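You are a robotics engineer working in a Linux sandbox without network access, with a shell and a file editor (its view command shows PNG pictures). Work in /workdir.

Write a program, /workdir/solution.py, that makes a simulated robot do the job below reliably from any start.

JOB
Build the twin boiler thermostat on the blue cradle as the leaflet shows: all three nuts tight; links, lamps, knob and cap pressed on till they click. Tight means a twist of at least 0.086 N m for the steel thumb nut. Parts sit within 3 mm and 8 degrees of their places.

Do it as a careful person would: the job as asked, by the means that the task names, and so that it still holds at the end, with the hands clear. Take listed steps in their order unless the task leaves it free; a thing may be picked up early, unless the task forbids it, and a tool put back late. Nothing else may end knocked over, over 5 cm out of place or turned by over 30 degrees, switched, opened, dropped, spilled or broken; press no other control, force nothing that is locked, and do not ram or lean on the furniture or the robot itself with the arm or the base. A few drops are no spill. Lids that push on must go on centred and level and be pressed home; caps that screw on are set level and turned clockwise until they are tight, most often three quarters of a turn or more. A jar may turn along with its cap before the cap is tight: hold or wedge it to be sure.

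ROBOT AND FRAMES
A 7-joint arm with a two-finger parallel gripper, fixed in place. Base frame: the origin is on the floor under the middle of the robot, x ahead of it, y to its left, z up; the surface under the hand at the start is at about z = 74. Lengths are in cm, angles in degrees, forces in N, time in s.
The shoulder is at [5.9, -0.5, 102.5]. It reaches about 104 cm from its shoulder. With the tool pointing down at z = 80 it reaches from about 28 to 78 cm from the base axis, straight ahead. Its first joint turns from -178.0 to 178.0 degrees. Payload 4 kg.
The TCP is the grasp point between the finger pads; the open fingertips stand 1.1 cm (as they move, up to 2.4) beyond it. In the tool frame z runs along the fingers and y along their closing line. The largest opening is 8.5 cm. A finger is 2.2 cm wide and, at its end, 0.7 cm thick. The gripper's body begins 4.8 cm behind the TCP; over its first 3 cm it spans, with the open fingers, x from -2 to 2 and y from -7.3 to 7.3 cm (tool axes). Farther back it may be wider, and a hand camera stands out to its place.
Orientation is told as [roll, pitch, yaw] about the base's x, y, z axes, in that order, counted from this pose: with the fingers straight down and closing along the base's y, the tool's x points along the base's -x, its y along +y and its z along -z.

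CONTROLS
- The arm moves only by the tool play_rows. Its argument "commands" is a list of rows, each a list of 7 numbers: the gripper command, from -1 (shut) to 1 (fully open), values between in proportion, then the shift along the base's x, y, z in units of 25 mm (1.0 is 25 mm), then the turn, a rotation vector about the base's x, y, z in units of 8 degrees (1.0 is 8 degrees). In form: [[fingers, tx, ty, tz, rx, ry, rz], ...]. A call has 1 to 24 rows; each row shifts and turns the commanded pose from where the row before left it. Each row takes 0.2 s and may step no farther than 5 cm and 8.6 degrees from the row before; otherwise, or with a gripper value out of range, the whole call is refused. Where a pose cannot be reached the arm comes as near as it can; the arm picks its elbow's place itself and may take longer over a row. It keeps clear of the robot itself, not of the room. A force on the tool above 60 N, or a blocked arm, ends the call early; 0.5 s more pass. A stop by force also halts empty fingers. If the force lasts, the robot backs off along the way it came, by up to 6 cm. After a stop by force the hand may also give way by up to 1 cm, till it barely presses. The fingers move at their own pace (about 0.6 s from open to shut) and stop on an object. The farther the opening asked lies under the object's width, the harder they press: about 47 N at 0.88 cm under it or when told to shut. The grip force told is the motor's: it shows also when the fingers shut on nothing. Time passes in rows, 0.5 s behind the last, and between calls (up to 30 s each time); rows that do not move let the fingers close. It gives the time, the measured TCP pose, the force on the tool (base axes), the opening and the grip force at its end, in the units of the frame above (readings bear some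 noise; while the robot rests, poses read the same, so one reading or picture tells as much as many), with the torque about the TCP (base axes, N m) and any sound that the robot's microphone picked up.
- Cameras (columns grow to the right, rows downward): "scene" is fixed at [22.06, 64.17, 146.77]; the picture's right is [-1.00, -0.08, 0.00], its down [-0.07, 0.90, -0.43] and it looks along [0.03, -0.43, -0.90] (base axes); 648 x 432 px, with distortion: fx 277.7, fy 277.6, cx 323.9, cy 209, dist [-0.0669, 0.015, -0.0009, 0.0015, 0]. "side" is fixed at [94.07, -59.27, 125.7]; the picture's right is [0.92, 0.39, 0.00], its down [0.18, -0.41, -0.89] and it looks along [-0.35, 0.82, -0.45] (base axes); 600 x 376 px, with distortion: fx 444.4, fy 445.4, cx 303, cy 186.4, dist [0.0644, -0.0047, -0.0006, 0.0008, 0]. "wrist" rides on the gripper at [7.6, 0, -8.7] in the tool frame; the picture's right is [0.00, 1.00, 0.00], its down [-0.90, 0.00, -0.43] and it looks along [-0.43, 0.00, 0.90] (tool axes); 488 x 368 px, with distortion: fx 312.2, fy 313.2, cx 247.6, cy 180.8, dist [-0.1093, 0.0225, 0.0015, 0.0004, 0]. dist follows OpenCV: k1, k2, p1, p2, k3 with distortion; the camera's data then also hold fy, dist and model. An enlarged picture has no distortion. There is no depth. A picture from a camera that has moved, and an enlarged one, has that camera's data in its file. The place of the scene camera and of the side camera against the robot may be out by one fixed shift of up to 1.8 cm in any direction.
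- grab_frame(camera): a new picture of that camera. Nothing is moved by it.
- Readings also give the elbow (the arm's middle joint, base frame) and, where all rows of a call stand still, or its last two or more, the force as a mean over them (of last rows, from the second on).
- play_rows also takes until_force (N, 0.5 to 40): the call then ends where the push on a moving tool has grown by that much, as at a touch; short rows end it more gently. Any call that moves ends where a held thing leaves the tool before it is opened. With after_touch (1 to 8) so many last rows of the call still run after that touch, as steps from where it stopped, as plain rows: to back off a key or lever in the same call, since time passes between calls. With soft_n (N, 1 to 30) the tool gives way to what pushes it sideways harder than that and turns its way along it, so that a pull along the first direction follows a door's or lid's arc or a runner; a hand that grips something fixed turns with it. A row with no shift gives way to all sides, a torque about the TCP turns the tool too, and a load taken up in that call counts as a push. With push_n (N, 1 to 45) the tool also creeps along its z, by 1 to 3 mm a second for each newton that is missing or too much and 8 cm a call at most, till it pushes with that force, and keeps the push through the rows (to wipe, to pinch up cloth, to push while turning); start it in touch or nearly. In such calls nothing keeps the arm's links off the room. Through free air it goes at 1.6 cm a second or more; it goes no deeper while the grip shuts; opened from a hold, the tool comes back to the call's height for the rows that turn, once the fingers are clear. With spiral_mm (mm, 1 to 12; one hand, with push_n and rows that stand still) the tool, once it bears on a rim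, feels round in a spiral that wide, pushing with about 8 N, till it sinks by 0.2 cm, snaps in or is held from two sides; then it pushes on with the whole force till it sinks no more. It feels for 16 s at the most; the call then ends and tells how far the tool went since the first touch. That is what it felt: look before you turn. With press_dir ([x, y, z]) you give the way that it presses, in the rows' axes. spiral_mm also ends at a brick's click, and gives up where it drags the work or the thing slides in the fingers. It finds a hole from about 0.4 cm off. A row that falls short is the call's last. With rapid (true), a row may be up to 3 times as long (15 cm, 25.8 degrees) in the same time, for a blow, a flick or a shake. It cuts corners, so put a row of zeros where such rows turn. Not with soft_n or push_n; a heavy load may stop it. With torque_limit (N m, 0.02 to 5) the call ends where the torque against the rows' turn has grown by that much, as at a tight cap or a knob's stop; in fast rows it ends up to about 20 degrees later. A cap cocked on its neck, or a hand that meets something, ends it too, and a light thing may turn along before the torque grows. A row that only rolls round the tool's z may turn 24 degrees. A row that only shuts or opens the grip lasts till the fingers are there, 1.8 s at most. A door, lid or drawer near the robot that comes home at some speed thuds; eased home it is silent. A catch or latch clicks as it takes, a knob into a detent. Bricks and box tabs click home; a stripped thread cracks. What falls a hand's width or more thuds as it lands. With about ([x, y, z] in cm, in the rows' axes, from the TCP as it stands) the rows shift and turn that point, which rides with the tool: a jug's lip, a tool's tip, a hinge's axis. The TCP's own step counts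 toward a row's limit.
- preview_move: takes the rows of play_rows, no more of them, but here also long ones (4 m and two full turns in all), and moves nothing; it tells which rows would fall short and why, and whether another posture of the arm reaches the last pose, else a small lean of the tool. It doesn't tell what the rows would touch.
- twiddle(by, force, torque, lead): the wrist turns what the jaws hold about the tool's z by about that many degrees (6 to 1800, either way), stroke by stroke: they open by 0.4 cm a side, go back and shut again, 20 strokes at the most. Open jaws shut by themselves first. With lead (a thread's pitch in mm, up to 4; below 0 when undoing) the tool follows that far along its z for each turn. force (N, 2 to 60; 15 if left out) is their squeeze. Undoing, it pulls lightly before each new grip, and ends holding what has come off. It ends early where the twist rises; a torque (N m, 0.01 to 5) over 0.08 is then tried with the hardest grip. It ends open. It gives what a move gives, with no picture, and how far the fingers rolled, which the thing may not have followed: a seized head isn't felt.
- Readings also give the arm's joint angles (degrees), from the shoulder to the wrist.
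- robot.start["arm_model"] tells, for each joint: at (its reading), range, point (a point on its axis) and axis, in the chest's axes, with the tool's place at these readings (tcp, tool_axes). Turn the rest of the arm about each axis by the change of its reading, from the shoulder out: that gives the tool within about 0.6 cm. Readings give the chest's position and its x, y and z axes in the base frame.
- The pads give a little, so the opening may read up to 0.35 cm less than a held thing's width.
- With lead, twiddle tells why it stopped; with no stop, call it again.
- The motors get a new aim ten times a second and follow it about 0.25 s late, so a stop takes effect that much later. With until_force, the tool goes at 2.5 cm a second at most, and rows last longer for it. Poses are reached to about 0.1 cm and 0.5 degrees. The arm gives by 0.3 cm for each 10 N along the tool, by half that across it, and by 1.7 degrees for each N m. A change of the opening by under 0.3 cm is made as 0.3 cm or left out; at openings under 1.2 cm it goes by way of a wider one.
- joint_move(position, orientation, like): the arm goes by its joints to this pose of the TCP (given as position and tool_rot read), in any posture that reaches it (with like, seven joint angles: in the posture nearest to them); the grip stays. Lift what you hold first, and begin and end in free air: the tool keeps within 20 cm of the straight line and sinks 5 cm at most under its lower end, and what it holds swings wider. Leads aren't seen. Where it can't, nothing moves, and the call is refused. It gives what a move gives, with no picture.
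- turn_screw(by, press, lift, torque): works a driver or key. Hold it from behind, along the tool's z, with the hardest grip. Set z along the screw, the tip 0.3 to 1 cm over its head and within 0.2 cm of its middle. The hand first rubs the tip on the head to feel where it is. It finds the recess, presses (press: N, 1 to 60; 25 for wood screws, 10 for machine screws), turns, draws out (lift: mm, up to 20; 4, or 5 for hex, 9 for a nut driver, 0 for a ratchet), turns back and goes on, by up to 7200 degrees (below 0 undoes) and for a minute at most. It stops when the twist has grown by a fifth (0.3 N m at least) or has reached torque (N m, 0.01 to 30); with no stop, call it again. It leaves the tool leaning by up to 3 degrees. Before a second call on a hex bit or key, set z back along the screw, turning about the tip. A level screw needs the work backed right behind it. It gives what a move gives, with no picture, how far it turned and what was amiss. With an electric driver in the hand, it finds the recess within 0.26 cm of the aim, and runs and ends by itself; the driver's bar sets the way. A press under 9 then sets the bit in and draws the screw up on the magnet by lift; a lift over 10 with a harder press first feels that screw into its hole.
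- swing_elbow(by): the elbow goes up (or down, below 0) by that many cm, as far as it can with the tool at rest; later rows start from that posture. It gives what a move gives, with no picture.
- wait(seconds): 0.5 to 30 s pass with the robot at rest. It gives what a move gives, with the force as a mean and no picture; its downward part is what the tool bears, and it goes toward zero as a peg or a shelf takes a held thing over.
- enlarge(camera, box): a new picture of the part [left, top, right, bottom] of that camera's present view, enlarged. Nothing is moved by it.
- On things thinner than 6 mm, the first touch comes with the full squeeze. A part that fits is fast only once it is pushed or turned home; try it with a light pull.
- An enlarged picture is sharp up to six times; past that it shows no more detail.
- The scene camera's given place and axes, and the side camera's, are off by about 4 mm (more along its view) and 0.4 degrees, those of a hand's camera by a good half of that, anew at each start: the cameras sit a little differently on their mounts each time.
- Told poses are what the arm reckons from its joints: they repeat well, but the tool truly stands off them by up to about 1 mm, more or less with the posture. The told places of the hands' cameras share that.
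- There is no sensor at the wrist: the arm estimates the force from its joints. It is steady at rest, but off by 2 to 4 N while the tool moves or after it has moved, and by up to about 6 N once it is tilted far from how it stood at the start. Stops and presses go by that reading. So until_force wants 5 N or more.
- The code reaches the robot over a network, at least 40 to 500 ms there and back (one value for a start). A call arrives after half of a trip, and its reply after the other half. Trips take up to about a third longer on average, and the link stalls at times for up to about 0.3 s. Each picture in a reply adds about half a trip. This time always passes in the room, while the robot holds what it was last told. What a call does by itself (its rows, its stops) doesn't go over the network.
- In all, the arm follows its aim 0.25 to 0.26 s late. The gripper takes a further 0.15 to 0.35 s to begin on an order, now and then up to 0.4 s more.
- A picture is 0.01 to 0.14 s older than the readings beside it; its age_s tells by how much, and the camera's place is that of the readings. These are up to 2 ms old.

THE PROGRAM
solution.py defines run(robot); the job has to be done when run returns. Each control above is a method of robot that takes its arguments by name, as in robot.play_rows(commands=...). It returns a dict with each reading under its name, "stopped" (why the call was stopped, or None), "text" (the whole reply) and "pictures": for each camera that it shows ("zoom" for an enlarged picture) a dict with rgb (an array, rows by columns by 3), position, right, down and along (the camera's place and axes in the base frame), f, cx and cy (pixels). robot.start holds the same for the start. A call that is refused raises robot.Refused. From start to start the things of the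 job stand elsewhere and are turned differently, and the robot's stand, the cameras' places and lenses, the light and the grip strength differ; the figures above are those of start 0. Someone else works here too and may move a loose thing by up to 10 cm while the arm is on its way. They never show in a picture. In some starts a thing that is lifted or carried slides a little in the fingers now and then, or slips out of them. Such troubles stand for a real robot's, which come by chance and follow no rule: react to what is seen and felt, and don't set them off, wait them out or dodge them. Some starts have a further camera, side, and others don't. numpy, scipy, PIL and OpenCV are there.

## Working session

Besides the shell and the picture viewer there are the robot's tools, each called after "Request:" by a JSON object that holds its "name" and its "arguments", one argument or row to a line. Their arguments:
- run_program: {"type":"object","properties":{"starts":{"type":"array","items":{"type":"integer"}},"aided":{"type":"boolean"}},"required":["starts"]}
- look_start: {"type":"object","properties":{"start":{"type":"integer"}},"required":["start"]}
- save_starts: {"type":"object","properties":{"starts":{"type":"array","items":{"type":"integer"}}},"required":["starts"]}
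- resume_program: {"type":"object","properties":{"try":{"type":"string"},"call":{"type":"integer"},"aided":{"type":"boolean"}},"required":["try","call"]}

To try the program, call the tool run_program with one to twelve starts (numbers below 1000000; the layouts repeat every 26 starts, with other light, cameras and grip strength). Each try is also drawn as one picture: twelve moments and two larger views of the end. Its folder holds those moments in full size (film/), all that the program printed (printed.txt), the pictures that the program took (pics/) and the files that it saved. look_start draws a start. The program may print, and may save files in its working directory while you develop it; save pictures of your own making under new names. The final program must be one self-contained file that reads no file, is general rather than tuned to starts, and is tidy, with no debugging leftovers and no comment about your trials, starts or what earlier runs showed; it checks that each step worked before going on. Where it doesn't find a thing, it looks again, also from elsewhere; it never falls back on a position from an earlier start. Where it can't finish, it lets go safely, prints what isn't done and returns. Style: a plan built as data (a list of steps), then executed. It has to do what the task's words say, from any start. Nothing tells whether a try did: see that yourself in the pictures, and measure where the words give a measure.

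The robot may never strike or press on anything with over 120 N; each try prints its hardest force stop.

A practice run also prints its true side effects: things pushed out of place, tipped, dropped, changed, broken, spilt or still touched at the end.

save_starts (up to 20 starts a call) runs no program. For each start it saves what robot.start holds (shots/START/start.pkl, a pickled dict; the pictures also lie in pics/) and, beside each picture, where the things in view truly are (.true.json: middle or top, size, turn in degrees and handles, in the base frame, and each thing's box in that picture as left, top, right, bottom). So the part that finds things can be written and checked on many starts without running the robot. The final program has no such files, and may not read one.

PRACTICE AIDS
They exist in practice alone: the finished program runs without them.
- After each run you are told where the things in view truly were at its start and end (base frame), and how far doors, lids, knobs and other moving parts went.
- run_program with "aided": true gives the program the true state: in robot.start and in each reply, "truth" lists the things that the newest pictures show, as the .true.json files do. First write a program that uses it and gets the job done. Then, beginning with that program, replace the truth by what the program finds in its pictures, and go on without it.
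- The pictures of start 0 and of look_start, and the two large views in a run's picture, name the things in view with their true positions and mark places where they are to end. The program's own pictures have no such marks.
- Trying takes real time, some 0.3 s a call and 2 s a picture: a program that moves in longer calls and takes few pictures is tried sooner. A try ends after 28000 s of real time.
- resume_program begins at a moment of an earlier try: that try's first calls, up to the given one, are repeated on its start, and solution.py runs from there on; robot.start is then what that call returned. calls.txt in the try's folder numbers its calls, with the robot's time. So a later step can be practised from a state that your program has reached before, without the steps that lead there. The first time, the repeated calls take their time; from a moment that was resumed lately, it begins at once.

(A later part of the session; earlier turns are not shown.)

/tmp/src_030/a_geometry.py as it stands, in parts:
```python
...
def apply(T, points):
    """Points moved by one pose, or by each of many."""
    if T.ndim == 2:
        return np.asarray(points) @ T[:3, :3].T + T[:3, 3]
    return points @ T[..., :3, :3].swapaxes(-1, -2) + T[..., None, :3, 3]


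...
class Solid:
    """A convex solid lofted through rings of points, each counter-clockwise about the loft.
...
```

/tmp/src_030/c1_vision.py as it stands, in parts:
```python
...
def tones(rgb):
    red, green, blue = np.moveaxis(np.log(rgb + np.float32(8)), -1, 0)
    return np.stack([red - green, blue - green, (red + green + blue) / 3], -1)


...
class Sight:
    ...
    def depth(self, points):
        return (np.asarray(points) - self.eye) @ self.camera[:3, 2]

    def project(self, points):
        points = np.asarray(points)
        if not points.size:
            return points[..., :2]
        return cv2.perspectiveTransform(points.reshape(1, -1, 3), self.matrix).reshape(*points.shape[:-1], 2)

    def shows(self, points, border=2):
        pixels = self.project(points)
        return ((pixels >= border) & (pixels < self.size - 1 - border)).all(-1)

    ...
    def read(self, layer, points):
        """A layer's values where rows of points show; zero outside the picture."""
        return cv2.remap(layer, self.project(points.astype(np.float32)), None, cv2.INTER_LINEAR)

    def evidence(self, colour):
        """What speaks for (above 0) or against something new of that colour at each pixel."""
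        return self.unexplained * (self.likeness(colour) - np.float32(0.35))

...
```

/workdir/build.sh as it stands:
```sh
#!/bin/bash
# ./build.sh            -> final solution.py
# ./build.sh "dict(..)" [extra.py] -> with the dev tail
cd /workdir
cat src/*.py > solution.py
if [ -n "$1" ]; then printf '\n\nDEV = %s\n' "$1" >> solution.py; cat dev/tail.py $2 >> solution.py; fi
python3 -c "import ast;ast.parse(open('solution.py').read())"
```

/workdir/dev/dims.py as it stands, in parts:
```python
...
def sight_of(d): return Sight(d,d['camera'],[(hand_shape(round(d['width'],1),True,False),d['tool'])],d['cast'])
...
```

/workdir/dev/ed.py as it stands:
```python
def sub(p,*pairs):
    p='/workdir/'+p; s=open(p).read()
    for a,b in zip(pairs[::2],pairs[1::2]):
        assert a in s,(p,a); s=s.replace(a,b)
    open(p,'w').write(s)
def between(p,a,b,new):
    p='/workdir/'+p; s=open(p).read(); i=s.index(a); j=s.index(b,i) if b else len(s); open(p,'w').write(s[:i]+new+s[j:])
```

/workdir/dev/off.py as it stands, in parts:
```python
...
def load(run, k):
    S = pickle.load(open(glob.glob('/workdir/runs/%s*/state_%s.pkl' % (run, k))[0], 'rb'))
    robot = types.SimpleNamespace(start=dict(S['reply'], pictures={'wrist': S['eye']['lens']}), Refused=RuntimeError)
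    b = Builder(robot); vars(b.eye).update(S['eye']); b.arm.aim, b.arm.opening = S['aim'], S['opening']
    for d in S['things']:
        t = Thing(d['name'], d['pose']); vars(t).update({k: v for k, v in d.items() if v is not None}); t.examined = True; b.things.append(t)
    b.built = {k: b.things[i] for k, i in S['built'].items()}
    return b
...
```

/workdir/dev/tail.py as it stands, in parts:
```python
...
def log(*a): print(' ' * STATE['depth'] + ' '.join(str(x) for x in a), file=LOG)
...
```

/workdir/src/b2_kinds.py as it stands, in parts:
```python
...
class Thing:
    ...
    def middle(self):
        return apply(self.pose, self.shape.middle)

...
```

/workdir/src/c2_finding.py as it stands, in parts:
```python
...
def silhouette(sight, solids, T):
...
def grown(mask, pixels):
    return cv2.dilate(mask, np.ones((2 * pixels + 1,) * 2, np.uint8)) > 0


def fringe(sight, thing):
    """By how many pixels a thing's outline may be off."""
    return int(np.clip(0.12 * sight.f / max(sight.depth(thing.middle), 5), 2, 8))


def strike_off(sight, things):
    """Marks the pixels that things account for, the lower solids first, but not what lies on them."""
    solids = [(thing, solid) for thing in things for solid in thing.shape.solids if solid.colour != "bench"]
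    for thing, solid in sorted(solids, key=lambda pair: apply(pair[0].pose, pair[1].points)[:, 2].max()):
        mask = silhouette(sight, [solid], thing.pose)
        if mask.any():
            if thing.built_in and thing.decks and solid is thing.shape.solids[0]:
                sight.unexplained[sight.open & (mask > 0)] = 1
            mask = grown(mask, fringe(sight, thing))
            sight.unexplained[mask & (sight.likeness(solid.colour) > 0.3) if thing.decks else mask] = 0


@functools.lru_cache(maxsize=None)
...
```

View /workdir/v.png

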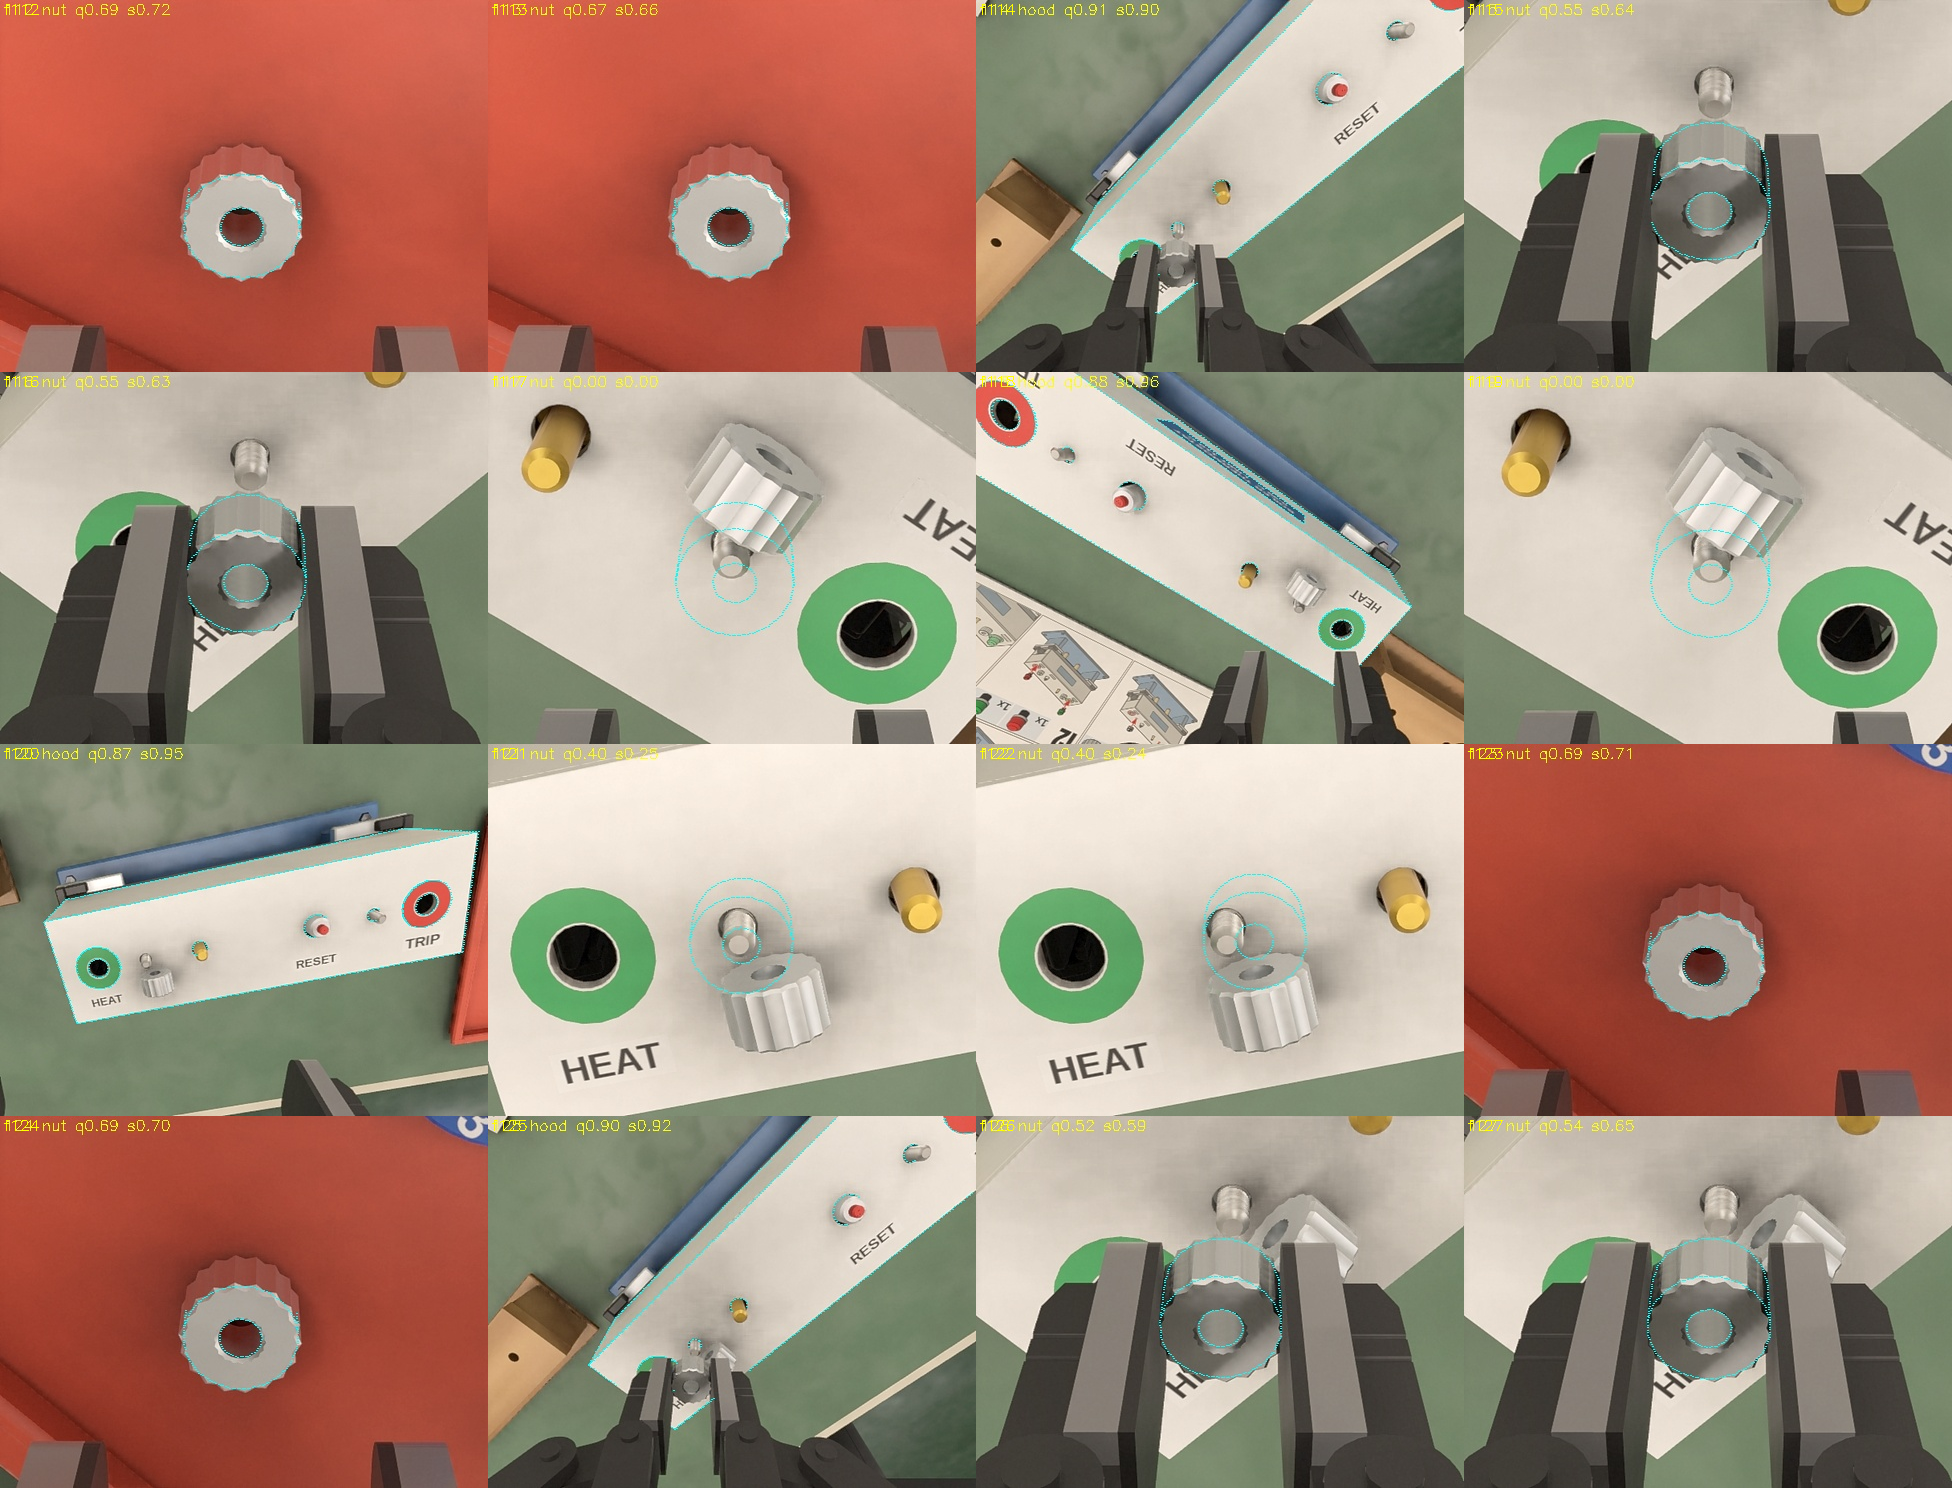

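```bash
cd /workdir && sed -n 1,125p src/e_planning.py; grep -n '"nut"\|"hood"' -A7 src/b1_parts.py | head -60
```

```text
# ---------------------------------------------------------------------------------------------
# Choosing grips, places to regrip, and routes
# ---------------------------------------------------------------------------------------------
SPARE = 1.0          # how much wider than a thing the fingers open round it
REGRIP = 6.0         # the cost of putting a thing down to take it anew
Grips = namedtuple("Grips", "poses widths costs")


@functools.lru_cache(maxsize=None)
def swept_hand(width):
    """The room that the hand takes as it shuts on that width."""
    reach = shift(z=fingertip(width) - fingertip(width + SPARE))
    return Shape([s.placed(reach) for s in fingers(width + SPARE) + pads(width + SPARE)] + pads(width) + WRIST)


@functools.lru_cache(maxsize=None)
def feelers(shape):
    """A few points of the hand that stand for all of it in a quick test, the foremost first."""
    points = np.vstack([shape.points, shape.wire[shape.wire[:, 2] > -9]])
    points = points[np.argsort(-points[:, 2] - 0.7 * np.abs(points[:, 0]), kind="stable")]
    return points[spaced(points * np.where(points[:, 2:] > -2, 1, 0.4), 0.6, 170)].astype(np.float32)


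def blocked(hand, poses, obstacles, room):
    """For many tool poses, a quick test of whether the hand runs into something."""
    hit = np.zeros(len(poses), bool)
    for shape, T in obstacles:
        reach = shape.radius + 7 + 2 * (apply(T, shape.points)[:, 2].max() - TABLE)
        near = ~hit & (np.linalg.norm(poses[:, :3, 3] - apply(T, shape.middle), axis=1) < reach)
        if not near.any():
            continue
        points = apply((inv(T) @ poses[near]).astype(np.float32), feelers(hand))
        close = ((points > shape.low - room) & (points < shape.high + room)).all(-1)
        if close.any():
            close[close] = shape.distance(points[close]) < room
            hit[near] = close.any(1)
    return hit


def bites(face, tool, centre):
    """Places of the pad's tip (across, along) on a face, each with the cost of its hold."""
    axes = [np.linspace(a, b, int((b - a) / 0.12) + 1) for a, b in face]
    x, _, z = ((np.array(list(itertools.product(*axes))) - face.mean(1)) @ tool).T
    weight = ((centre - face.mean(1)) @ tool)[[0, 2]]
    for across in (0, -0.6, 0.6, -2, 2, -4, 4, -8, 8):
        band = np.abs(x - across) < 1.1
        for along in z[band].min() + np.array([0.4, 0.6, 0.8, 1.0, 1.3, 1.7, 2.2, 2.8, 3.4]) if band.any() else ():
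            out_x, out_z = np.abs(x - across) - 0.61, z - along + 0.49
            depth = 0.49 - np.hypot(out_x.clip(0), out_z.clip(0)) - np.maximum(out_x, out_z).clip(None, 0)
            if depth.max() > 0.3 and along < z[band].max() + 0.9:
                touch = np.c_[x, z][depth > 0]
                spread = 0.15 + norm(touch.std(0))
                yield across, along, (0.4 / depth.max() + 0.3 / spread + 0.25 * norm(touch.mean(0) - weight) / spread
                                      + abs(touch[:, 0].mean() - across))


@functools.lru_cache(maxsize=None)
def grips(name):
    """All ways to hold a thing, as tool poses in its frame; its twins give the rest."""
    found = []
    for axis, width, face in KINDS[name].pinches:
        closing, poses, costs = Y if axis is None else axis, [], []
        for tilt in range(-180, 180, 15):
            along = apply(turn(closing, tilt), X if closing[2] else -Z)
            tool = np.c_[np.cross(closing, along), closing, along]
            for across, depth, cost in bites(face, tool, mass_centre(name)):
                poses.append(pose(tool, face.mean(1) + tool @ [across, 0, depth - fingertip(width)]))
                costs.append(cost)
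        for spin in range(0, 360 // len(twins(name)), 15 if axis is None else 180):
            middle = shift(*face.mean(1))
            turned = middle @ turn(Z, spin) @ inv(middle) @ np.array(poses)
            free = ~blocked(hand_shape(width + 0.3), shift(z=TABLE) @ turned, [(SHAPES[name], shift(z=TABLE))], 0.03)
            found.append((turned[free], np.full(free.sum(), width), np.array(costs)[free]))
    return Grips(*map(np.concatenate, zip(*found)))


def efforts(name, held, at, obstacles, lean=None):
    """The cost, by twin and grip, of holding a thing at a pose; a seat allows the tool a given lean."""
    tools = (at @ twins(name))[:, None] @ held.poses
    tilt = np.degrees(np.arccos(np.clip(-tools[..., 2, 2], -1, 1)))
    cost = np.where(tilt < (lean or 76), (tilt / (lean / 2 if lean else 50)) ** 2, np.inf)
    for width in set(held.widths):
        hand, live = swept_hand(width), np.isfinite(cost) & (held.widths == width)
        poses = tools[live]
        extra = 2 * strain(poses)
        extra[(poses[:, 2, :3] @ hand.points.T).min(1, initial=9) + poses[:, 2, 3] < TABLE + 0.1] = np.inf
        free = np.isfinite(extra)
        extra[free] += np.where(blocked(hand, poses[free], obstacles, 0.08), np.inf, 0)
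        cost[live] += extra
    return cost


def room(shape, T, obstacles, far=1.0):
    """The least room round a shape at a pose."""
    far = min(far, lowest(shape, T) - TABLE)
    for obstacle in obstacles:
        far = gap((shape, T), obstacle, far) if far > 0 else far
    return far


def crowding(tool, width, obstacles, stroke):
    """The exact cost of what stands near the hand, as it comes along its axis and leaves upward."""
    least = 0.4
    for T in (tool, tool @ shift(z=-1.5), tool @ shift(z=-4), moved(tool, 1.5 * Z), moved(tool, stroke * Z)):
        least = room(swept_hand(width), T, obstacles, least)
        if least < 0.08 or not np.isfinite(strain(T)):
            return np.inf
    return 3 * (0.4 - least)


def holders(thing, things):
    """The things in whose holes a thing stands, or on whose pins."""
    return [t for t in things if t is not thing and (t.built_in or t.name == "rack") and abs(thing.pose[2, 2]) > 0.9
            and gap((thing.shape, thing.pose), (t.shape, t.pose)) < -0.15]


def depth_in(thing, things):
    """How far a thing must rise to be free of its holders."""
    return max([0] + [t.pose[2, 3] + t.shape.high[2] - lowest(thing.shape, thing.pose) for t in holders(thing, things)])


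def way_out(thing, things, tool=None, width=None):
    """The shifts that lift a thing to where nothing is over it, or None if it is shut in."""
155:    "nut": Shape([rod("steel", [(0.71, 0), (0.765, 0.06), (0.765, 0.98)])],
156-                 [mark(circle(0.28, 0.98, sides=14)), mark(circle(0.28, 0, sides=14), -Z)]),
157:    "hood": hood_shape(), "green lamp": lamp_shape("green"), "red lamp": lamp_shape("red"),
158-    "knob": Shape([rod("navy", [(1.8, 0), (1.8, 0.247)], sides=28), rod("navy", [(1.19, 0.1), (1.19, 1.77), (1.0, 1.93)]),
159-                   rod("white", [(0.805, 1.91), (0.805, 1.932)])]),
160-    "cap": Shape([rod("black", [(0.885, 0), (0.885, 1.62), (0.692, 1.89)])],
161-                 [mark(circle(0.692, 1.89)), mark(circle(0.523, 0), -Z), seam(circle(0.885, 1.286))]),
162-}
```

```bash
cd /workdir && cat > dev/nutturn.py <<'E'
import sys,glob,re,numpy as np
R=[]
for f in sorted(g for r in sys.argv[1:] for g in glob.glob(f'/workdir/runs/{r}*/log.txt')):
    L=open(f).read().split('\n')
    pos=lambda l: np.array(eval(re.search(r't\d+ (\[[^]]*\])',l).group(1)))
    for i,l in enumerate(L):
        if '> screw' in l and '= put' in L[i-1]:
            C=[x for x in L[i-14:i] if x.strip().startswith('#')][-4:]
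            p=[pos(c) for c in C]; F=eval(re.search(r'F (\[[^]]*\])',C[1]).group(1))
            ins=next((x for x in L[i:i+3] if re.match(r' *f\d+ nut',x)),'')
            R.append((np.hypot(*(p[3]-p[0])[:2]),np.hypot(*(p[1]-p[0])[:2]),np.hypot(*(p[2]-p[1])[:2]),f.split('/')[-2],F,L[i-1].strip(),ins.strip()[:60]))
R.sort(key=lambda r:-r[0]); print(len(R), np.percentile([r[0] for r in R],[25,50,75,90]))
for r in R[:12]: print('%.2f turn %.2f open %.2f'%r[:3],*r[3:])
E
python3 dev/nutturn.py 02 03
```

```text
98 [0.1        0.16881527 0.26114087 0.3678244 ]
2.87 turn 1.70 open 0.01 034_start33 [-2.3, -7.4, 0.3] = put 0.43 f233 nut q0.75 s0.74 v1.00 [ 0.01 -0.02  0.26 -0.13 -0.53 -0
0.76 turn 0.76 open 0.00 036_start35 [-0.1, -2.9, 3.6] = put 0.32 f195 nut q0.70 s0.66 v1.00 [-0.07 -0.01  0.27 -0.14  0.03  0
0.71 turn 0.28 open 0.00 037_start41 [-1.4, -2.7, 3.8] = put 0.44 f125 nut q0.69 s0.66 v1.00 [-0.01 -0.01  0.23 -0.22 -0.38  0
0.63 turn 0.44 open 0.10 029_start26 [-1.7, -3.5, 2.6] = put 0.43 f121 nut q0.70 s0.65 v1.00 [ 0.01  0.02  0.19  0.42 -0.45  0
0.61 turn 0.31 open 0.05 026_start11 [-4.8, -1.3, 6.8] = put 0.35 f115 nut q0.74 s0.67 v1.00 [-0.07  0.01  0.07  0.35 -0.35  0
0.49 turn 0.39 open 0.01 025_start0 [2.2, -4.1, 3.0] = put 0.0 f122 nut q0.72 s0.62 v1.00 [ 0.12 -0.01  0.18  0.67  0.61 -0
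0.45 turn 0.32 open 0.00 027_start0 [-2.1, -2.4, 4.1] = put 0.24 f141 nut q0.71 s0.60 v1.00 [ 0.03  0.04  0.33  0.41 -0.28  0
0.43 turn 0.12 open 0.15 037_start41 [2.2, 0.6, 3.5] = put 0.29 f142 nut q0.68 s0.60 v1.00 [ 0.03 -0.06  0.39  0.06  0.61  0
0.42 turn 0.45 open 0.02 034_start33 [-0.3, -3.8, 5.3] = put 0.71 f096 nut q0.36 s0.26 v0.90 [ 0.53 -0.06 -0.74  0.15  0.22  0
0.40 turn 0.17 open 0.01 037_start40 [0.8, -3.2, 3.2] = put 0.36 f144 nut q0.74 s0.67 v1.00 [ 0.06 -0.02 -0.03  0.42  0.02  0
0.35 turn 0.17 open 0.08 036_start38 [-1.7, -2.5, 0.6] = put 0.36 f156 nut q0.68 s0.57 v1.00 [ 0.03  0.03  0.21  0.06  0.49 -0
0.35 turn 0.04 open 0.01 027_start12 [-0.4, -0.9, 3.8] = put 0.17 f122 nut q0.72 s0.60 v1.00 [-0.02  0.03  0.09  0.22  0.36  0
```

```bash
cd /workdir && grep -n "def hood_shape" -A22 src/b1_parts.py; ls runs/037_start39/stock* runs/034*/stock*; grep -n "def sight_of" -A4 dev/*.py; grep -n "missing \['nut'\]" -B3 runs/034*/log.txt | cut -c1-150 | head -40
```

```text
121:def hood_shape():
122-    holes = [(-8.2, 0.51), (-5.7, 0.29), (-2.9, 0.38), (2.9, 0.568), (5.7, 0.29), (8.2, 0.51)]
123-    label = [(-3.9, -2.9, 1.7), (3.9, -2.9, 1.7), (3.9, -2.9, 3.87), (-3.9, -2.9, 3.87)]
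124-    rings = [rod(colour, [(1.14, 5.58), (1.14, 5.602)], (x, 0)) for colour, x in (("green", -8.2), ("red", 8.2))]
125-    mouth = [(9.9, 2.6, 0), (-9.9, 2.6, 0), (-9.9, -2.6, 0), (9.9, -2.6, 0)]
126-    return Shape([block("white", 10.2, 2.9, (0, 5.6))] + rings,
127-                 [mark(circle(r, 5.602, (x, 0))) for x, r in holes] + [mark(label, -Y), mark(mouth, -Z)])
128-
129-
130-def lamp_shape(colour):
131-    return Shape([rod(colour, [(0.747, 0.33), (0.747, 1.19), (0.502, 1.44)]), rod("steel", [(0.75, 0), (0.75, 0.33)]),
132-                  rod("black", [(0.385, -1.07), (0.486, -0.97), (0.486, 0.1)])], [mark(circle(0.502, 1.44))])
133-
134-
135-def link_shape():
136-    def rectangle(x, y, z, along=0.0):
137-        return [(x, along + y, z), (-x, along + y, z), (-x, along - y, z), (x, along - y, z)]
138-
139-    return Shape([loft("orange", [(0, 0.54, 1.3), (1.47, 0.54, 1.3), (1.53, 0.48, 1.24)])],
140-                 [seam(rectangle(0.54, 1.3, 0.913))] + [mark(rectangle(0.22, 0.22, 0, 0.7 * s), -Z) for s in BOTH])
141-
142-
143-SHAPES = {
runs/034_start30/stock437.pkl
runs/034_start30/stock465.pkl
runs/034_start31/stock042.pkl
runs/034_start31/stock1007.pkl
runs/034_start31/stock1035.pkl
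runs/034_start31/stock1055.pkl
runs/034_start31/stock1073.pkl
runs/034_start31/stock1138.pkl
runs/034_start31/stock1144.pkl
runs/034_start31/stock1172.pkl
runs/034_start31/stock1200.pkl
runs/034_start31/stock1228.pkl
runs/034_start31/stock1256.pkl
runs/034_start31/stock1284.pkl
runs/034_start31/stock1312.pkl
runs/034_start31/stock1340.pkl
runs/034_start31/stock1368.pkl
runs/034_start31/stock1383.pkl
runs/034_start31/stock1411.pkl
runs/034_start31/stock1430.pkl
runs/034_start31/stock1458.pkl
runs/034_start31/stock1496.pkl
runs/034_start31/stock1524.pkl
runs/034_start31/stock1552.pkl
runs/034_start31/stock1580.pkl
runs/034_start31/stock1608.pkl
runs/034_start31/stock1636.pkl
runs/034_start31/stock1664.pkl
runs/034_start31/stock1692.pkl
runs/034_start31/stock1720.pkl
runs/034_start31/stock1748.pkl
runs/034_start31/stock1782.pkl
runs/034_start31/stock1810.pkl
runs/034_start31/stock1838.pkl
runs/034_start31/stock1866.pkl
runs/034_start31/stock1891.pkl
runs/034_start31/stock1919.pkl
runs/034_start31/stock1947.pkl
runs/034_start31/stock1975.pkl
runs/034_start31/stock2003.pkl
runs/034_start31/stock2031.pkl
runs/034_start31/stock2059.pkl
runs/034_start31/stock336.pkl
runs/034_start31/stock364.pkl
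runs/034_start31/stock408.pkl
runs/034_start31/stock425.pkl
runs/034_start31/stock443.pkl
runs/034_start31/stock579.pkl
runs/034_start31/stock670.pkl
runs/034_start31/stock698.pkl
runs/034_start31/stock718.pkl
runs/034_start31/stock870.pkl
runs/034_start31/stock876.pkl
runs/034_start31/stock904.pkl
runs/034_start31/stock924.pkl
runs/034_start32/stock364.pkl
runs/034_start32/stock392.pkl
runs/034_start32/stock411.pkl
runs/034_start32/stock439.pkl
runs/034_start33/stock1026.pkl
runs/034_start33/stock1054.pkl
runs/034_start33/stock1082.pkl
runs/034_start33/stock1110.pkl
runs/034_start33/stock1126.pkl
runs/034_start33/stock1132.pkl
runs/034_start33/stock1160.pkl
runs/034_start33/stock1189.pkl
runs/034_start33/stock1212.pkl
runs/034_start33/stock1266.pkl
runs/034_start33/stock1285.pkl
runs/034_start33/stock1313.pkl
runs/034_start33/stock1341.pkl
runs/034_start33/stock1409.pkl
runs/034_start33/stock1437.pkl
runs/034_start33/stock1457.pkl
runs/034_start33/stock1825.pkl
runs/034_start33/stock1845.pkl
runs/034_start33/stock1851.pkl
runs/034_start33/stock1879.pkl
runs/034_start33/stock1885.pkl
runs/034_start33/stock1913.pkl
runs/034_start33/stock1941.pkl
runs/034_start33/stock1947.pkl
runs/034_start33/stock1975.pkl
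runs/034_start33/stock2003.pkl
runs/034_start33/stock2009.pkl
runs/034_start33/stock2037.pkl
runs/034_start33/stock2065.pkl
runs/034_start33/stock2093.pkl
runs/034_start33/stock2099.pkl
runs/034_start33/stock2127.pkl
runs/034_start33/stock2133.pkl
runs/034_start33/stock2161.pkl
runs/034_start33/stock2189.pkl
runs/034_start33/stock2217.pkl
runs/034_start33/stock2245.pkl
runs/034_start33/stock2251.pkl
runs/034_start33/stock2279.pkl
runs/034_start33/stock2307.pkl
runs/034_start33/stock2313.pkl
runs/034_start33/stock2341.pkl
runs/034_start33/stock2369.pkl
runs/034_start33/stock319.pkl
runs/034_start33/stock484.pkl
runs/034_start33/stock512.pkl
runs/034_start33/stock575.pkl
runs/034_start33/stock585.pkl
runs/034_start33/stock613.pkl
runs/034_start33/stock654.pkl
runs/034_start33/stock676.pkl
runs/034_start33/stock704.pkl
runs/034_start33/stock802.pkl
runs/034_start33/stock830.pkl
runs/034_start33/stock858.pkl
runs/034_start33/stock886.pkl
runs/034_start33/stock914.pkl
runs/034_start33/stock942.pkl
runs/034_start33/stock970.pkl
runs/034_start33/stock998.pkl
runs/037_start39/stock390.pkl
runs/037_start39/stock418.pkl
dev/dims.py:5:def sight_of(d): return Sight(d,d['camera'],[(hand_shape(round(d['width'],1),True,False),d['tool'])],d['cast'])
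dev/dims.py-6-def kept(name,*runs,where=lambda d:True):
dev/dims.py-7-    out,seen=[],set()
dev/dims.py-8-    for r in runs:
dev/dims.py-9-        for f in sorted(glob.glob(f'/workdir/runs/{r}/f*.pkl')):
runs/034_start31/log.txt-995-#666 play 8  t1563 [48.79, 34.48, 100.8] e [0.02 0.03 0.02] F [-0.3, 0.8, 0.6] w 0.75 0.0 j3 -26 
runs/034_start31/log.txt-996-#667 play 2  t1565 [48.8, 34.49, 100.78] e [0.   0.01 0.03] F [-0.4, 0.9, 0.6] w 8.53 0.0 j3 -26 
runs/034_start31/log.txt-997-find nut (True,) [0.21, 0.19, 0.18] [28.62 28.34 74.58] [ 0.  0. -1.]
runs/034_start31/log.txt:998:stock: dropped [] missing ['nut']
--
runs/034_start33/log.txt-709-#481 play 2  t898 [38.83, 27.65, 100.82] e [ 0.06 -0.05 -0.03] F [-0.5, -0.1, -2.2] w 8.53 0.1 j3 -16 
runs/034_start33/log.txt-710-find hood (True,) [0.51, 0.49, 0.46] [57.34 12.43 84.56] [-0.78  0.42 -0.46]
runs/034_start33/log.txt-711-find nut (True,) []
runs/034_start33/log.txt:712:stock: dropped ['nut'] missing ['nut']
--
runs/034_start33/log.txt-722-find knob (True,) [0.52, 0.45, 0.43] [63.61  4.6  75.16] [ 0.   -0.01  1.  ]
runs/034_start33/log.txt-723-find nut (True,) [0.59, 0.59, 0.59] [61.05  4.22 74.86] [-0. -0. -1.]
runs/034_start33/log.txt-724-find nut (True,) [0.18, 0.16] [48.93 39.86 85.8 ] [0. 0. 1.]
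runs/034_start33/log.txt:725:stock: dropped ['knob', 'nut', 'hood'] missing ['nut']
--
runs/034_start33/log.txt-863-> look_round (1982s)
runs/034_start33/log.txt-864-#582 play 5  t1185 [22.7, 30.67, 101.1] e [ 0.05 -0.06 -0.  ] F [-1.7, -1.1, -0.3] w 8.53 0.0 j3 -16 
runs/034_start33/log.txt-865-find nut (True,) [0.3, 0.25, 0.23] [44.5  41.12 80.94] [ 0.95  0.05 -0.3 ]
runs/034_start33/log.txt:866:stock: dropped [] missing ['nut']
--
runs/034_start33/log.txt-972-#672 play 20  t1334 [43.6, 38.83, 100.85] e [-0.01 -0.09 -0.06] F [0.6, -0.1, -2.8] w 0.76 0.1 j3 -12 
runs/034_start33/log.txt-973-#673 play 2  t1336 [43.61, 38.83, 100.84] e [-0.02 -0.05 -0.02] F [0.7, -0.1, -2.8] w 8.48 0.1 j3 -12 
runs/034_start33/log.txt-974-find nut (True,) [0.24, 0.23, 0.22] [35.65 22.53 74.82] [ 0.86 -0.19 -0.47]
runs/034_start33/log.txt:975:stock: dropped [] missing ['nut']
--
runs/034_start33/log.txt-982-#697 play 13  t1357 [64.02, 39.04, 106.53] e [-0.    0.07  0.04] F [1.0, 0.5, -1.9] w 8.48 0.0 j3 -13 
runs/034_start33/log.txt-983-#701 play 13  t1361 [75.26, 9.67, 106.6] e [ 0.03  0.05 -0.03] F [-0.4, -1.8, -1.8] w 8.48 0.0 j3 -6 
runs/034_start33/log.txt-984-find nut (True,) [0.29, 0.24, 0.24] [34.77 23.37 74.8 ] [ 0.9  -0.19 -0.38]
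runs/034_start33/log.txt:985:stock: dropped [] missing ['nut']
--
runs/034_start33/log.txt-1082-#795 play 13  t1587 [67.79, 32.78, 106.56] e [-0.    0.05  0.01] F [-1.0, -2.2, -1.7] w 8.53 0.0 j3 -14 
runs/034_start33/log.txt-1083-#799 play 13  t1590 [75.91, 2.43, 106.59] e [ 0.02 -0.01 -0.02] F [2.3, -0.4, -1.9] w 8.53 0.1 j3 -8 
runs/034_start33/log.txt-1084-find nut (True,) [0.26, 0.25, 0.23] [44.65 41.68 80.91] [ 1.   -0.    0.01]
runs/034_start33/log.txt:1085:stock: dropped [] missing ['nut']
--
runs/034_start33/log.txt-1094-#823 play 13  t1614 [67.8, 32.8, 106.53] e [-0.01  0.03  0.04] F [0.0, 0.5, -2.1] w 8.53 0.2 j3 -23 
runs/034_start33/log.txt-1095-#827 play 13  t1618 [76.01, 2.4, 106.58] e [-0.08  0.02 -0.01] F [0.4, -2.0, -3.6] w 8.53 0.1 j3 -18 
runs/034_start33/log.txt-1096-find nut (True,) [0.29, 0.26, 0.25] [37.25 20.28 74.85] [ 1. -0. -0.]
runs/034_start33/log.txt:1097:stock: dropped [] missing ['nut']
--
```

```bash
cd /workdir && python3 - <<'E'
exec(open('/workdir/dev/ed.py').read())
sub('src/c2_finding.py','''def strike_off(sight, things):
''','''def darker_on_top(sight, solid, T):
    """Where something shows on a solid's top that is darker than the rest of it, as steel is on white."""
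    top = sight.open & (silhouette(sight, [Solid(solid.colour, [solid.rings[-1]] * 2)], T) > 0)
    light = sight.tones[..., 2]
    return top & (light < np.percentile(light[top], 60) - 0.13) if top.any() else top


def strike_off(sight, things):
''','''            if thing.built_in and thing.decks and solid is thing.shape.solids[0]:
                sight.unexplained[sight.open & (mask > 0)] = 1
            mask = grown(mask, fringe(sight, thing))
''','''            if thing.built_in and thing.decks and solid is thing.shape.solids[0]:
                sight.unexplained[sight.open & (mask > 0)] = 1
            mask = grown(mask, fringe(sight, thing))
            if thing.name == "hood" and solid.colour == "white":
                mask &= ~darker_on_top(sight, solid, thing.pose)
''')
E
./build.sh "dict(keep=1)"; head -4 dev/dims.py; cat dev/off.py | head -20
cat > dev/unex.py <<'E'
from dev.dims import *
S=pickle.load(open(glob.glob('/workdir/runs/%s*.pkl'%sys.argv[1])[0],'rb'))
sights=[sight_of(d) for d in S['sights']][:3]
things=[Thing(n,T) for n,T,_ in S['things']]
for t,x in zip(things,S['things']): t.built_in=x[2]
for s in sights: strike_off(s,things)
cv2.imwrite('v.png',np.vstack([np.hstack([s.rgb[:360,:480,::-1],np.dstack([(255*s.evidence('steel').clip(0)/.65).astype(np.uint8)[:360,:480]]*3)]) for s in sights[:2]]))
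E
python3 -m dev.unex 037_start39/stock390; for s in 037_start39/stock390 037_start39/stock418 034_start33/stock676 034_start33/stock704 034_start33/stock585 034_start31/stock670; do echo $s; python3 -m dev.stock_t $s nut; done
```

```text
from dev.lib import *
import inspect
_src=open('/workdir/src/c1_vision.py').read(); _a=_src.index('def outline('); _b=_src.index('def surface(')
exec(_src[_a:_b].replace('def outline(','def outline2(').replace('return Outline(points, pixels, normals, slopes, weight[edge[k]])','return Outline(points, pixels, normals, slopes, weight[edge[k]]), edge[k], share[seen]'))
"""Offline: load a state into a Builder without robot."""
import sys, pickle, glob, types, numpy as np
np.set_printoptions(precision=2, suppress=True, linewidth=200)
src = ''.join(open(f).read() for f in sorted(glob.glob('/workdir/src/*.py')))
exec(compile(src, 'src', 'exec'))
def load(run, k):
    S = pickle.load(open(glob.glob('/workdir/runs/%s*/state_%s.pkl' % (run, k))[0], 'rb'))
    robot = types.SimpleNamespace(start=dict(S['reply'], pictures={'wrist': S['eye']['lens']}), Refused=RuntimeError)
    b = Builder(robot); vars(b.eye).update(S['eye']); b.arm.aim, b.arm.opening = S['aim'], S['opening']
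    for d in S['things']:
        t = Thing(d['name'], d['pose']); vars(t).update({k: v for k, v in d.items() if v is not None}); t.examined = True; b.things.append(t)
    b.built = {k: b.things[i] for k, i in S['built'].items()}
    return b
def seat_of(b, k):
    s = PLAN[k]; return Place(s.seat, s.stroke, LEAN[s.finish], b.built[s.holder], SWEEP * (s.finish == 'screw'))
037_start39/stock390
nut False 0s | 0.26 [52.6 20.8 87.4] [-0.  0.  1.]
nut True 0s | 0.26 [52.6 20.8 87.4] [-0.  0.  1.] | 0.24 [52.7 20.9 87.6] [0.4 0.4 0.8]
037_start39/stock418
nut False 1s | 0.41 [48.  26.7 87.4] [ 0. -0.  1.] | 0.38 [47.9 26.7 87.5] [ 0. -0.  1.] | 0.21 [53.1 20.7 87.3] [ 0. -0.  1.] | 0.21 [53.  20.7 87.2] [-0.  0.  1.]
nut True 3s | 0.41 [48.  26.7 87.4] [ 0. -0.  1.] | 0.41 [48.1 26.8 87.8] [1. 0. 0.] | 0.40 [48.2 26.8 87.7] [1.  0.2 0.1] | 0.38 [47.9 26.7 87.5] [ 0. -0.  1.]
034_start33/stock676
nut False 0s | 0.29 [52.7 35.  87.4] [-0.  0.  1.]
nut True 0s | 0.29 [52.7 35.  87.4] [-0.  0.  1.] | 0.24 [52.6 35.1 87.6] [ 0.1 -0.1  1. ]
034_start33/stock704
nut False 1s | 0.21 [53.3 35.  87.2] [0. 0. 1.] | 0.18 [44.8 43.3 87.5] [0. 0. 1.]
nut True 4s | 0.28 [53.2 35.2 87.5] [1. 0. 0.] | 0.27 [53.2 35.2 87.8] [ 1.  0. -0.] | 0.26 [52.6 34.7 86.8] [1. 0. 0.] | 0.23 [52.8 35.  86.6] [-0.1 -0.  -1. ]
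034_start33/stock585
nut False 1s | 0.30 [24.9 38.2 80.1] [0. 0. 1.] | 0.22 [29.  35.5 80.1] [-0. -0.  1.] | 0.20 [25.8 35.2 80.1] [0. 0. 1.] | 0.17 [34.9 28.7 80.1] [-0.  0.  1.]
nut True 2s | 0.44 [25.  38.3 80.4] [ 1.  0. -0.] | 0.42 [29.5 35.1 80.7] [ 1.  -0.  -0.1] | 0.42 [29.5 35.1 80.3] [ 1.  0. -0.] | 0.41 [24.7 37.9 80.4] [ 1.  -0.1 -0.1]
034_start31/stock670
nut False 0s | 0.26 [49.6 38.9 87.3] [0. 0. 1.]
nut True 1s | 0.26 [49.6 38.9 87.3] [0. 0. 1.] | 0.20 [49.6 38.4 87.3] [0.3 0.2 0.9]
```

View /workdir/v.png

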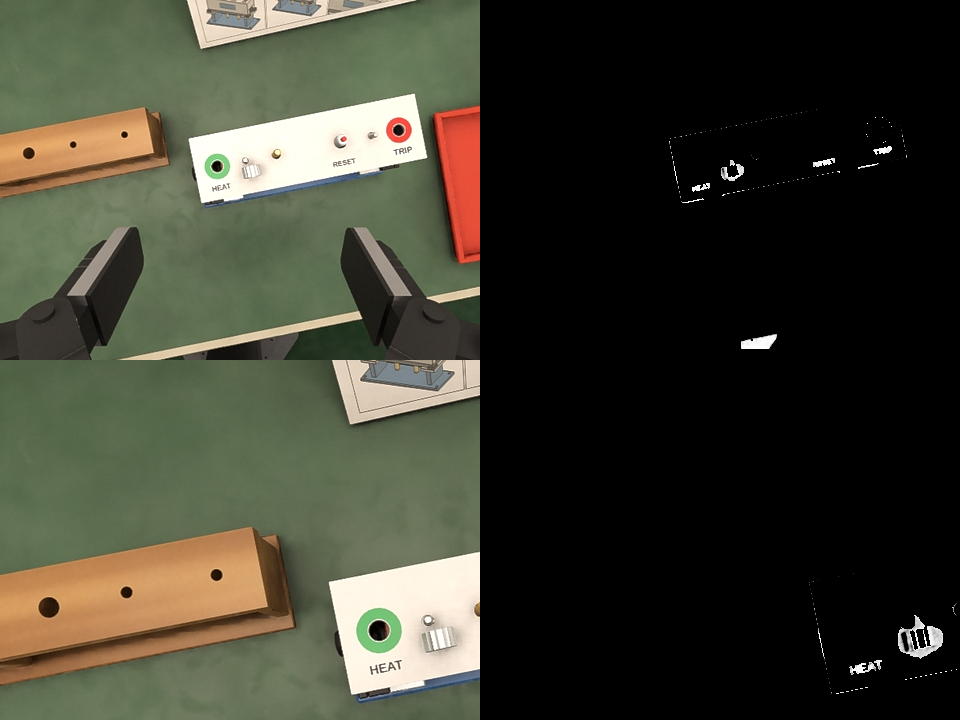

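```bash
cd /workdir && python3 - <<'E'
exec(open('/workdir/dev/ed.py').read())
between('src/c2_finding.py','def darker_on_top(','def strike_off(','''def blots(sight, solid, T):
    """Patches on a solid's top that are darker than the rest of it, as steel is on white, and wider than print."""
    lid = Solid(solid.colour, [solid.rings[-1]] * 2)
    top, light = sight.open & (silhouette(sight, [lid], T) > 0), sight.tones[..., 2]
    if not top.any():
        return top
    dark = (top & (light < np.percentile(light[top], 60) - 0.13)).astype(np.uint8)
    for operation, size in ((cv2.MORPH_CLOSE, 0.5), (cv2.MORPH_OPEN, 0.8)):
        pixels = int(size * sight.f / max(sight.depth(apply(T, lid.points)).mean(), 5)) | 1
        dark = cv2.morphologyEx(dark, operation, cv2.getStructuringElement(cv2.MORPH_ELLIPSE, (pixels, pixels)))
    return dark > 0


''')
sub('src/c2_finding.py','darker_on_top(','blots(')
E
grep -c "def strike_off" src/c2_finding.py; ./build.sh "dict(keep=1)"
python3 -m dev.unex 037_start39/stock390; for s in 037_start39/stock390 037_start39/stock418 034_start33/stock676 034_start33/stock704 034_start33/stock802  034_start31/stock670; do echo $s; python3 -m dev.stock_t $s nut; done; grep -n "^STATE\|stock:" runs/034_start33/log.txt | head -20
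```

```text
1
037_start39/stock390
nut False 0s | 0.21 [32.3 11.  74.6] [-0.  0.  1.] | 0.12 [30.3 12.9 74.6] [-0. -0.  1.] | 0.12 [30.4 12.9 74.6] [ 0. -0.  1.]
nut True 1s | 0.23 [32.4 11.  74.8] [ 1. -0. -0.] | 0.23 [32.6 11.1 74.8] [ 1. -0.  0.] | 0.22 [32.6 11.2 75. ] [1.  0.  0.1] | 0.21 [32.6 11.1 74.9] [-0.4 -0.3  0.9]
037_start39/stock418
nut False 1s | 0.41 [48.  26.7 87.5] [ 0. -0.  1.] | 0.41 [47.6 27.5 87. ] [-0. -0.  1.] | 0.40 [48.2 26.6 87.2] [ 0. -0.  1.]
nut True 4s | 0.48 [48.1 26.6 87.5] [1. 0. 0.] | 0.47 [48.  26.6 87.4] [ 1.  0. -0.] | 0.46 [48.1 26.8 87.7] [ 1.  0. -0.] | 0.45 [48.2 26.8 87.7] [ 1. -0. -0.]
034_start33/stock676
nut False 1s | 0.11 [33.3 24.8 74.5] [-0. -0.  1.] | 0.11 [25.9 31.5 74.6] [-0.  0.  1.] | 0.11 [27.5 30.  74.6] [ 0. -0.  1.] | 0.09 [34.6 22.9 74.5] [-0.  0.  1.]
nut True 2s | 0.24 [35.6 22.5 74.8] [ 0.9 -0.2 -0.5] | 0.23 [35.7 22.6 74.9] [0.9 0.2 0.5] | 0.22 [35.9 22.5 75.6] [ 1.  -0.   0.1] | 0.20 [35.4 22.5 75.2] [ 1.   0.  -0.1]
034_start33/stock704
nut False 1s | 0.44 [49.7 38.3 87.4] [0. 0. 1.]
nut True 3s | 0.48 [49.8 38.4 87.3] [ 0.  0. -1.] | 0.45 [49.7 38.3 87.1] [-0.2 -0.2  1. ] | 0.44 [49.7 38.3 87.4] [0. 0. 1.] | 0.43 [49.7 38.2 87.2] [ 0.1 -0.4 -0.9]
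034_start33/stock802
nut False 1s | 0.27 [49.8 38.5 87.3] [0. 0. 1.]
nut True 3s | 0.27 [49.8 38.5 87.3] [0. 0. 1.] | 0.26 [49.7 38.6 87.2] [-0.1  0.2  1. ] | 0.10 [49.8 38.5 87.7] [ 1.  -0.  -0.3] | 0.08 [49.6 38.4 88. ] [1. 0. 0.]
034_start31/stock670
nut False 1s | 0.19 [28.6 28.4 74.6] [-0. -0.  1.] | 0.11 [36.  21.  74.6] [-0.  0.  1.] | 0.10 [30.1 26.9 74.6] [-0. -0.  1.] | 0.10 [37.5 19.6 74.6] [-0.  0.  1.]
nut True 2s | 0.21 [28.6 28.3 74.6] [ 0.  0. -1.] | 0.19 [28.6 28.4 74.6] [-0. -0.  1.] | 0.18 [28.8 28.5 75. ] [ 0.  0. -1.] | 0.17 [28.8 28.4 74.8] [-0.2 -0.1  1. ]
35:  stock: dropped [] missing []
97:STATE 1 call 69
124:STATE 2 call 86
151:STATE 3 call 103
178:STATE 4 call 120
204:STATE 5 call 136
229:STATE 6 call 151
255:STATE 7 call 167
291:STATE 8 call 192
327:STATE 9 call 217
364:STATE 10 call 240
393:STATE 11 call 259
421:STATE 12 call 277
479:stock: dropped [] missing []
685:STATE 13 call 468
712:stock: dropped ['nut'] missing ['nut']
725:stock: dropped ['knob', 'nut', 'hood'] missing ['nut']
850:stock: dropped [] missing []
866:stock: dropped [] missing ['nut']
876:stock: dropped [] missing []
```

View /workdir/v.png

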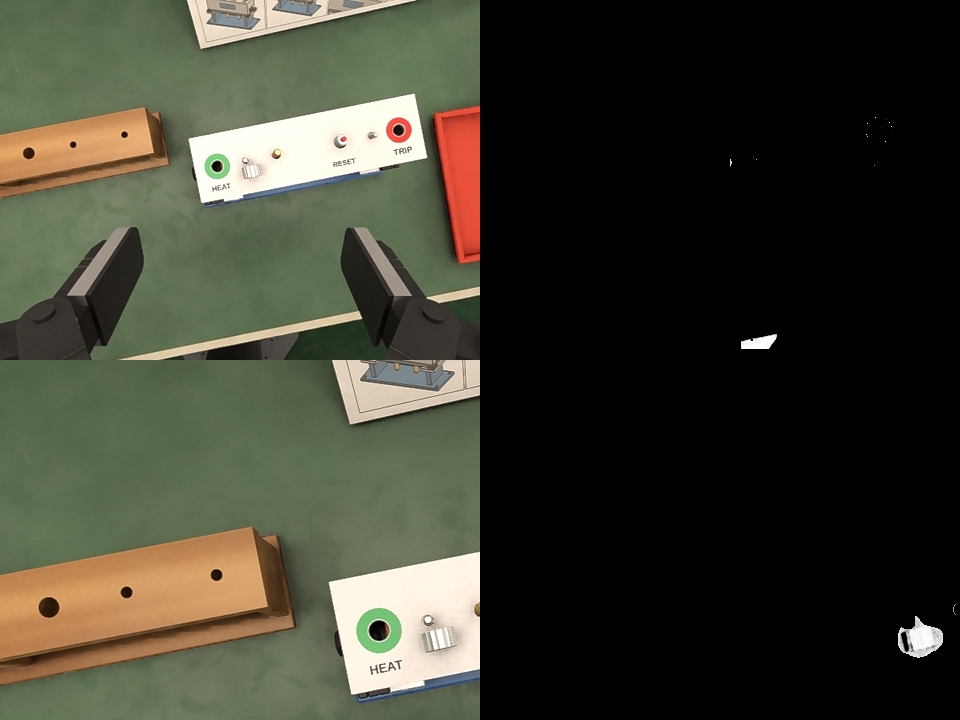

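```bash
cd /workdir && sed -i 's/np.percentile(light\[top\], 60) - 0.13/np.percentile(light[top], 60) - 0.08/; s/((cv2.MORPH_CLOSE, 0.5), (cv2.MORPH_OPEN, 0.8))/((cv2.MORPH_CLOSE, 0.6), (cv2.MORPH_OPEN, 0.9))/' src/c2_finding.py && ./build.sh "dict(keep=1)"
cat > dev/unex.py <<'E'
from dev.dims import *
out=[]
for a in sys.argv[1:]:
    S=pickle.load(open(glob.glob('/workdir/runs/%s*.pkl'%a)[0],'rb'))
    things=[Thing(n,T) for n,T,_ in S['things']]
    for t,x in zip(things,S['things']): t.built_in=x[2]
    hood=next(t for t in things if t.name=='hood')
    for d in S['sights']:
        s=sight_of(d); p=s.project(hood.middle[None]+2.8*Z)[0]
        if not s.shows(hood.middle[None]+2.8*Z,40)[0] or s.f>400 and len(S['sights'])>3: continue
        strike_off(s,things)
        im=s.rgb[...,::-1].copy(); m=s.evidence('steel')>0.1
        im[m]=(0.5*im[m]+[127,0,127]).astype(np.uint8)
        out.append(cv2.getRectSubPix(im,(300,150),tuple(map(float,p))))
out+=[out[0]*0]*(-len(out)%4)
cv2.imwrite('v.png',np.vstack([np.hstack(out[i:i+4]) for i in range(0,len(out),4)]))
E
L="037_start39/stock390 037_start39/stock418 034_start33/stock676 034_start33/stock704 034_start33/stock802 034_start31/stock670 034_start31/stock698"; python3 -m dev.unex $L; for s in $L; do echo $s; python3 -m dev.stock_t $s nut | tail -1; done
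```

```text
037_start39/stock390
nut True 1s | 0.55 [48.1 26.9 87.5] [ 1. -0.  0.] | 0.53 [48.1 26.9 87.1] [ 1. -0.  0.] | 0.42 [47.8 26.9 87.4] [-0.2  0.2  1. ] | 0.42 [48.  26.9 87.2] [ 1.  -0.3  0.1]
037_start39/stock418
nut True 3s | 0.44 [48.1 26.6 87.6] [ 1. -0. -0.] | 0.41 [48.1 26.8 87.9] [1. 0. 0.] | 0.38 [45.1 27.3 81.1] [ 1. -0.  0.] | 0.37 [48.  26.9 88.2] [ 1.  -0.2  0.2]
034_start33/stock676
nut True 1s | 0.63 [49.7 38.3 87.2] [-0.  0. -1.] | 0.62 [49.8 38.3 87.1] [-0. -0.  1.] | 0.53 [49.4 38.3 87.6] [ 1. -0.  0.] | 0.48 [49.5 38.6 87.6] [ 1. -0.  0.]
034_start33/stock704
nut True 4s | 0.53 [49.8 38.4 87.3] [ 0.  0. -1.] | 0.48 [49.7 38.3 87.4] [0. 0. 1.] | 0.47 [49.7 38.2 87.2] [ 0.1 -0.4 -0.9] | 0.40 [49.5 38.2 87.6] [1. 0. 0.]
034_start33/stock802
nut True 4s | 0.58 [49.8 38.5 87.3] [0. 0. 1.] | 0.52 [49.7 38.6 87.2] [-0.1  0.2  1. ] | 0.48 [49.6 38.4 88. ] [1. 0. 0.] | 0.28 [55.8 31.8 81.8] [0. 0. 1.]
034_start31/stock670
nut True 1s | 0.41 [53.2 34.9 87.6] [ 1. -0.  0.] | 0.36 [53.3 34.9 87.6] [1.  0.1 0. ] | 0.30 [53.1 34.7 87.2] [0. 0. 1.] | 0.24 [53.  34.6 87.3] [-0.2 -0.3  0.9]
034_start31/stock698
nut True 2s | 0.80 [64.7  1.1 74.7] [ 1. -0.  0.] | 0.77 [64.7  1.1 74.8] [ 1. -0. -0.] | 0.52 [64.5  0.9 74.5] [-0. -0.  1.] | 0.50 [64.7  1.  74.3] [-0. -0. -1.]
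```

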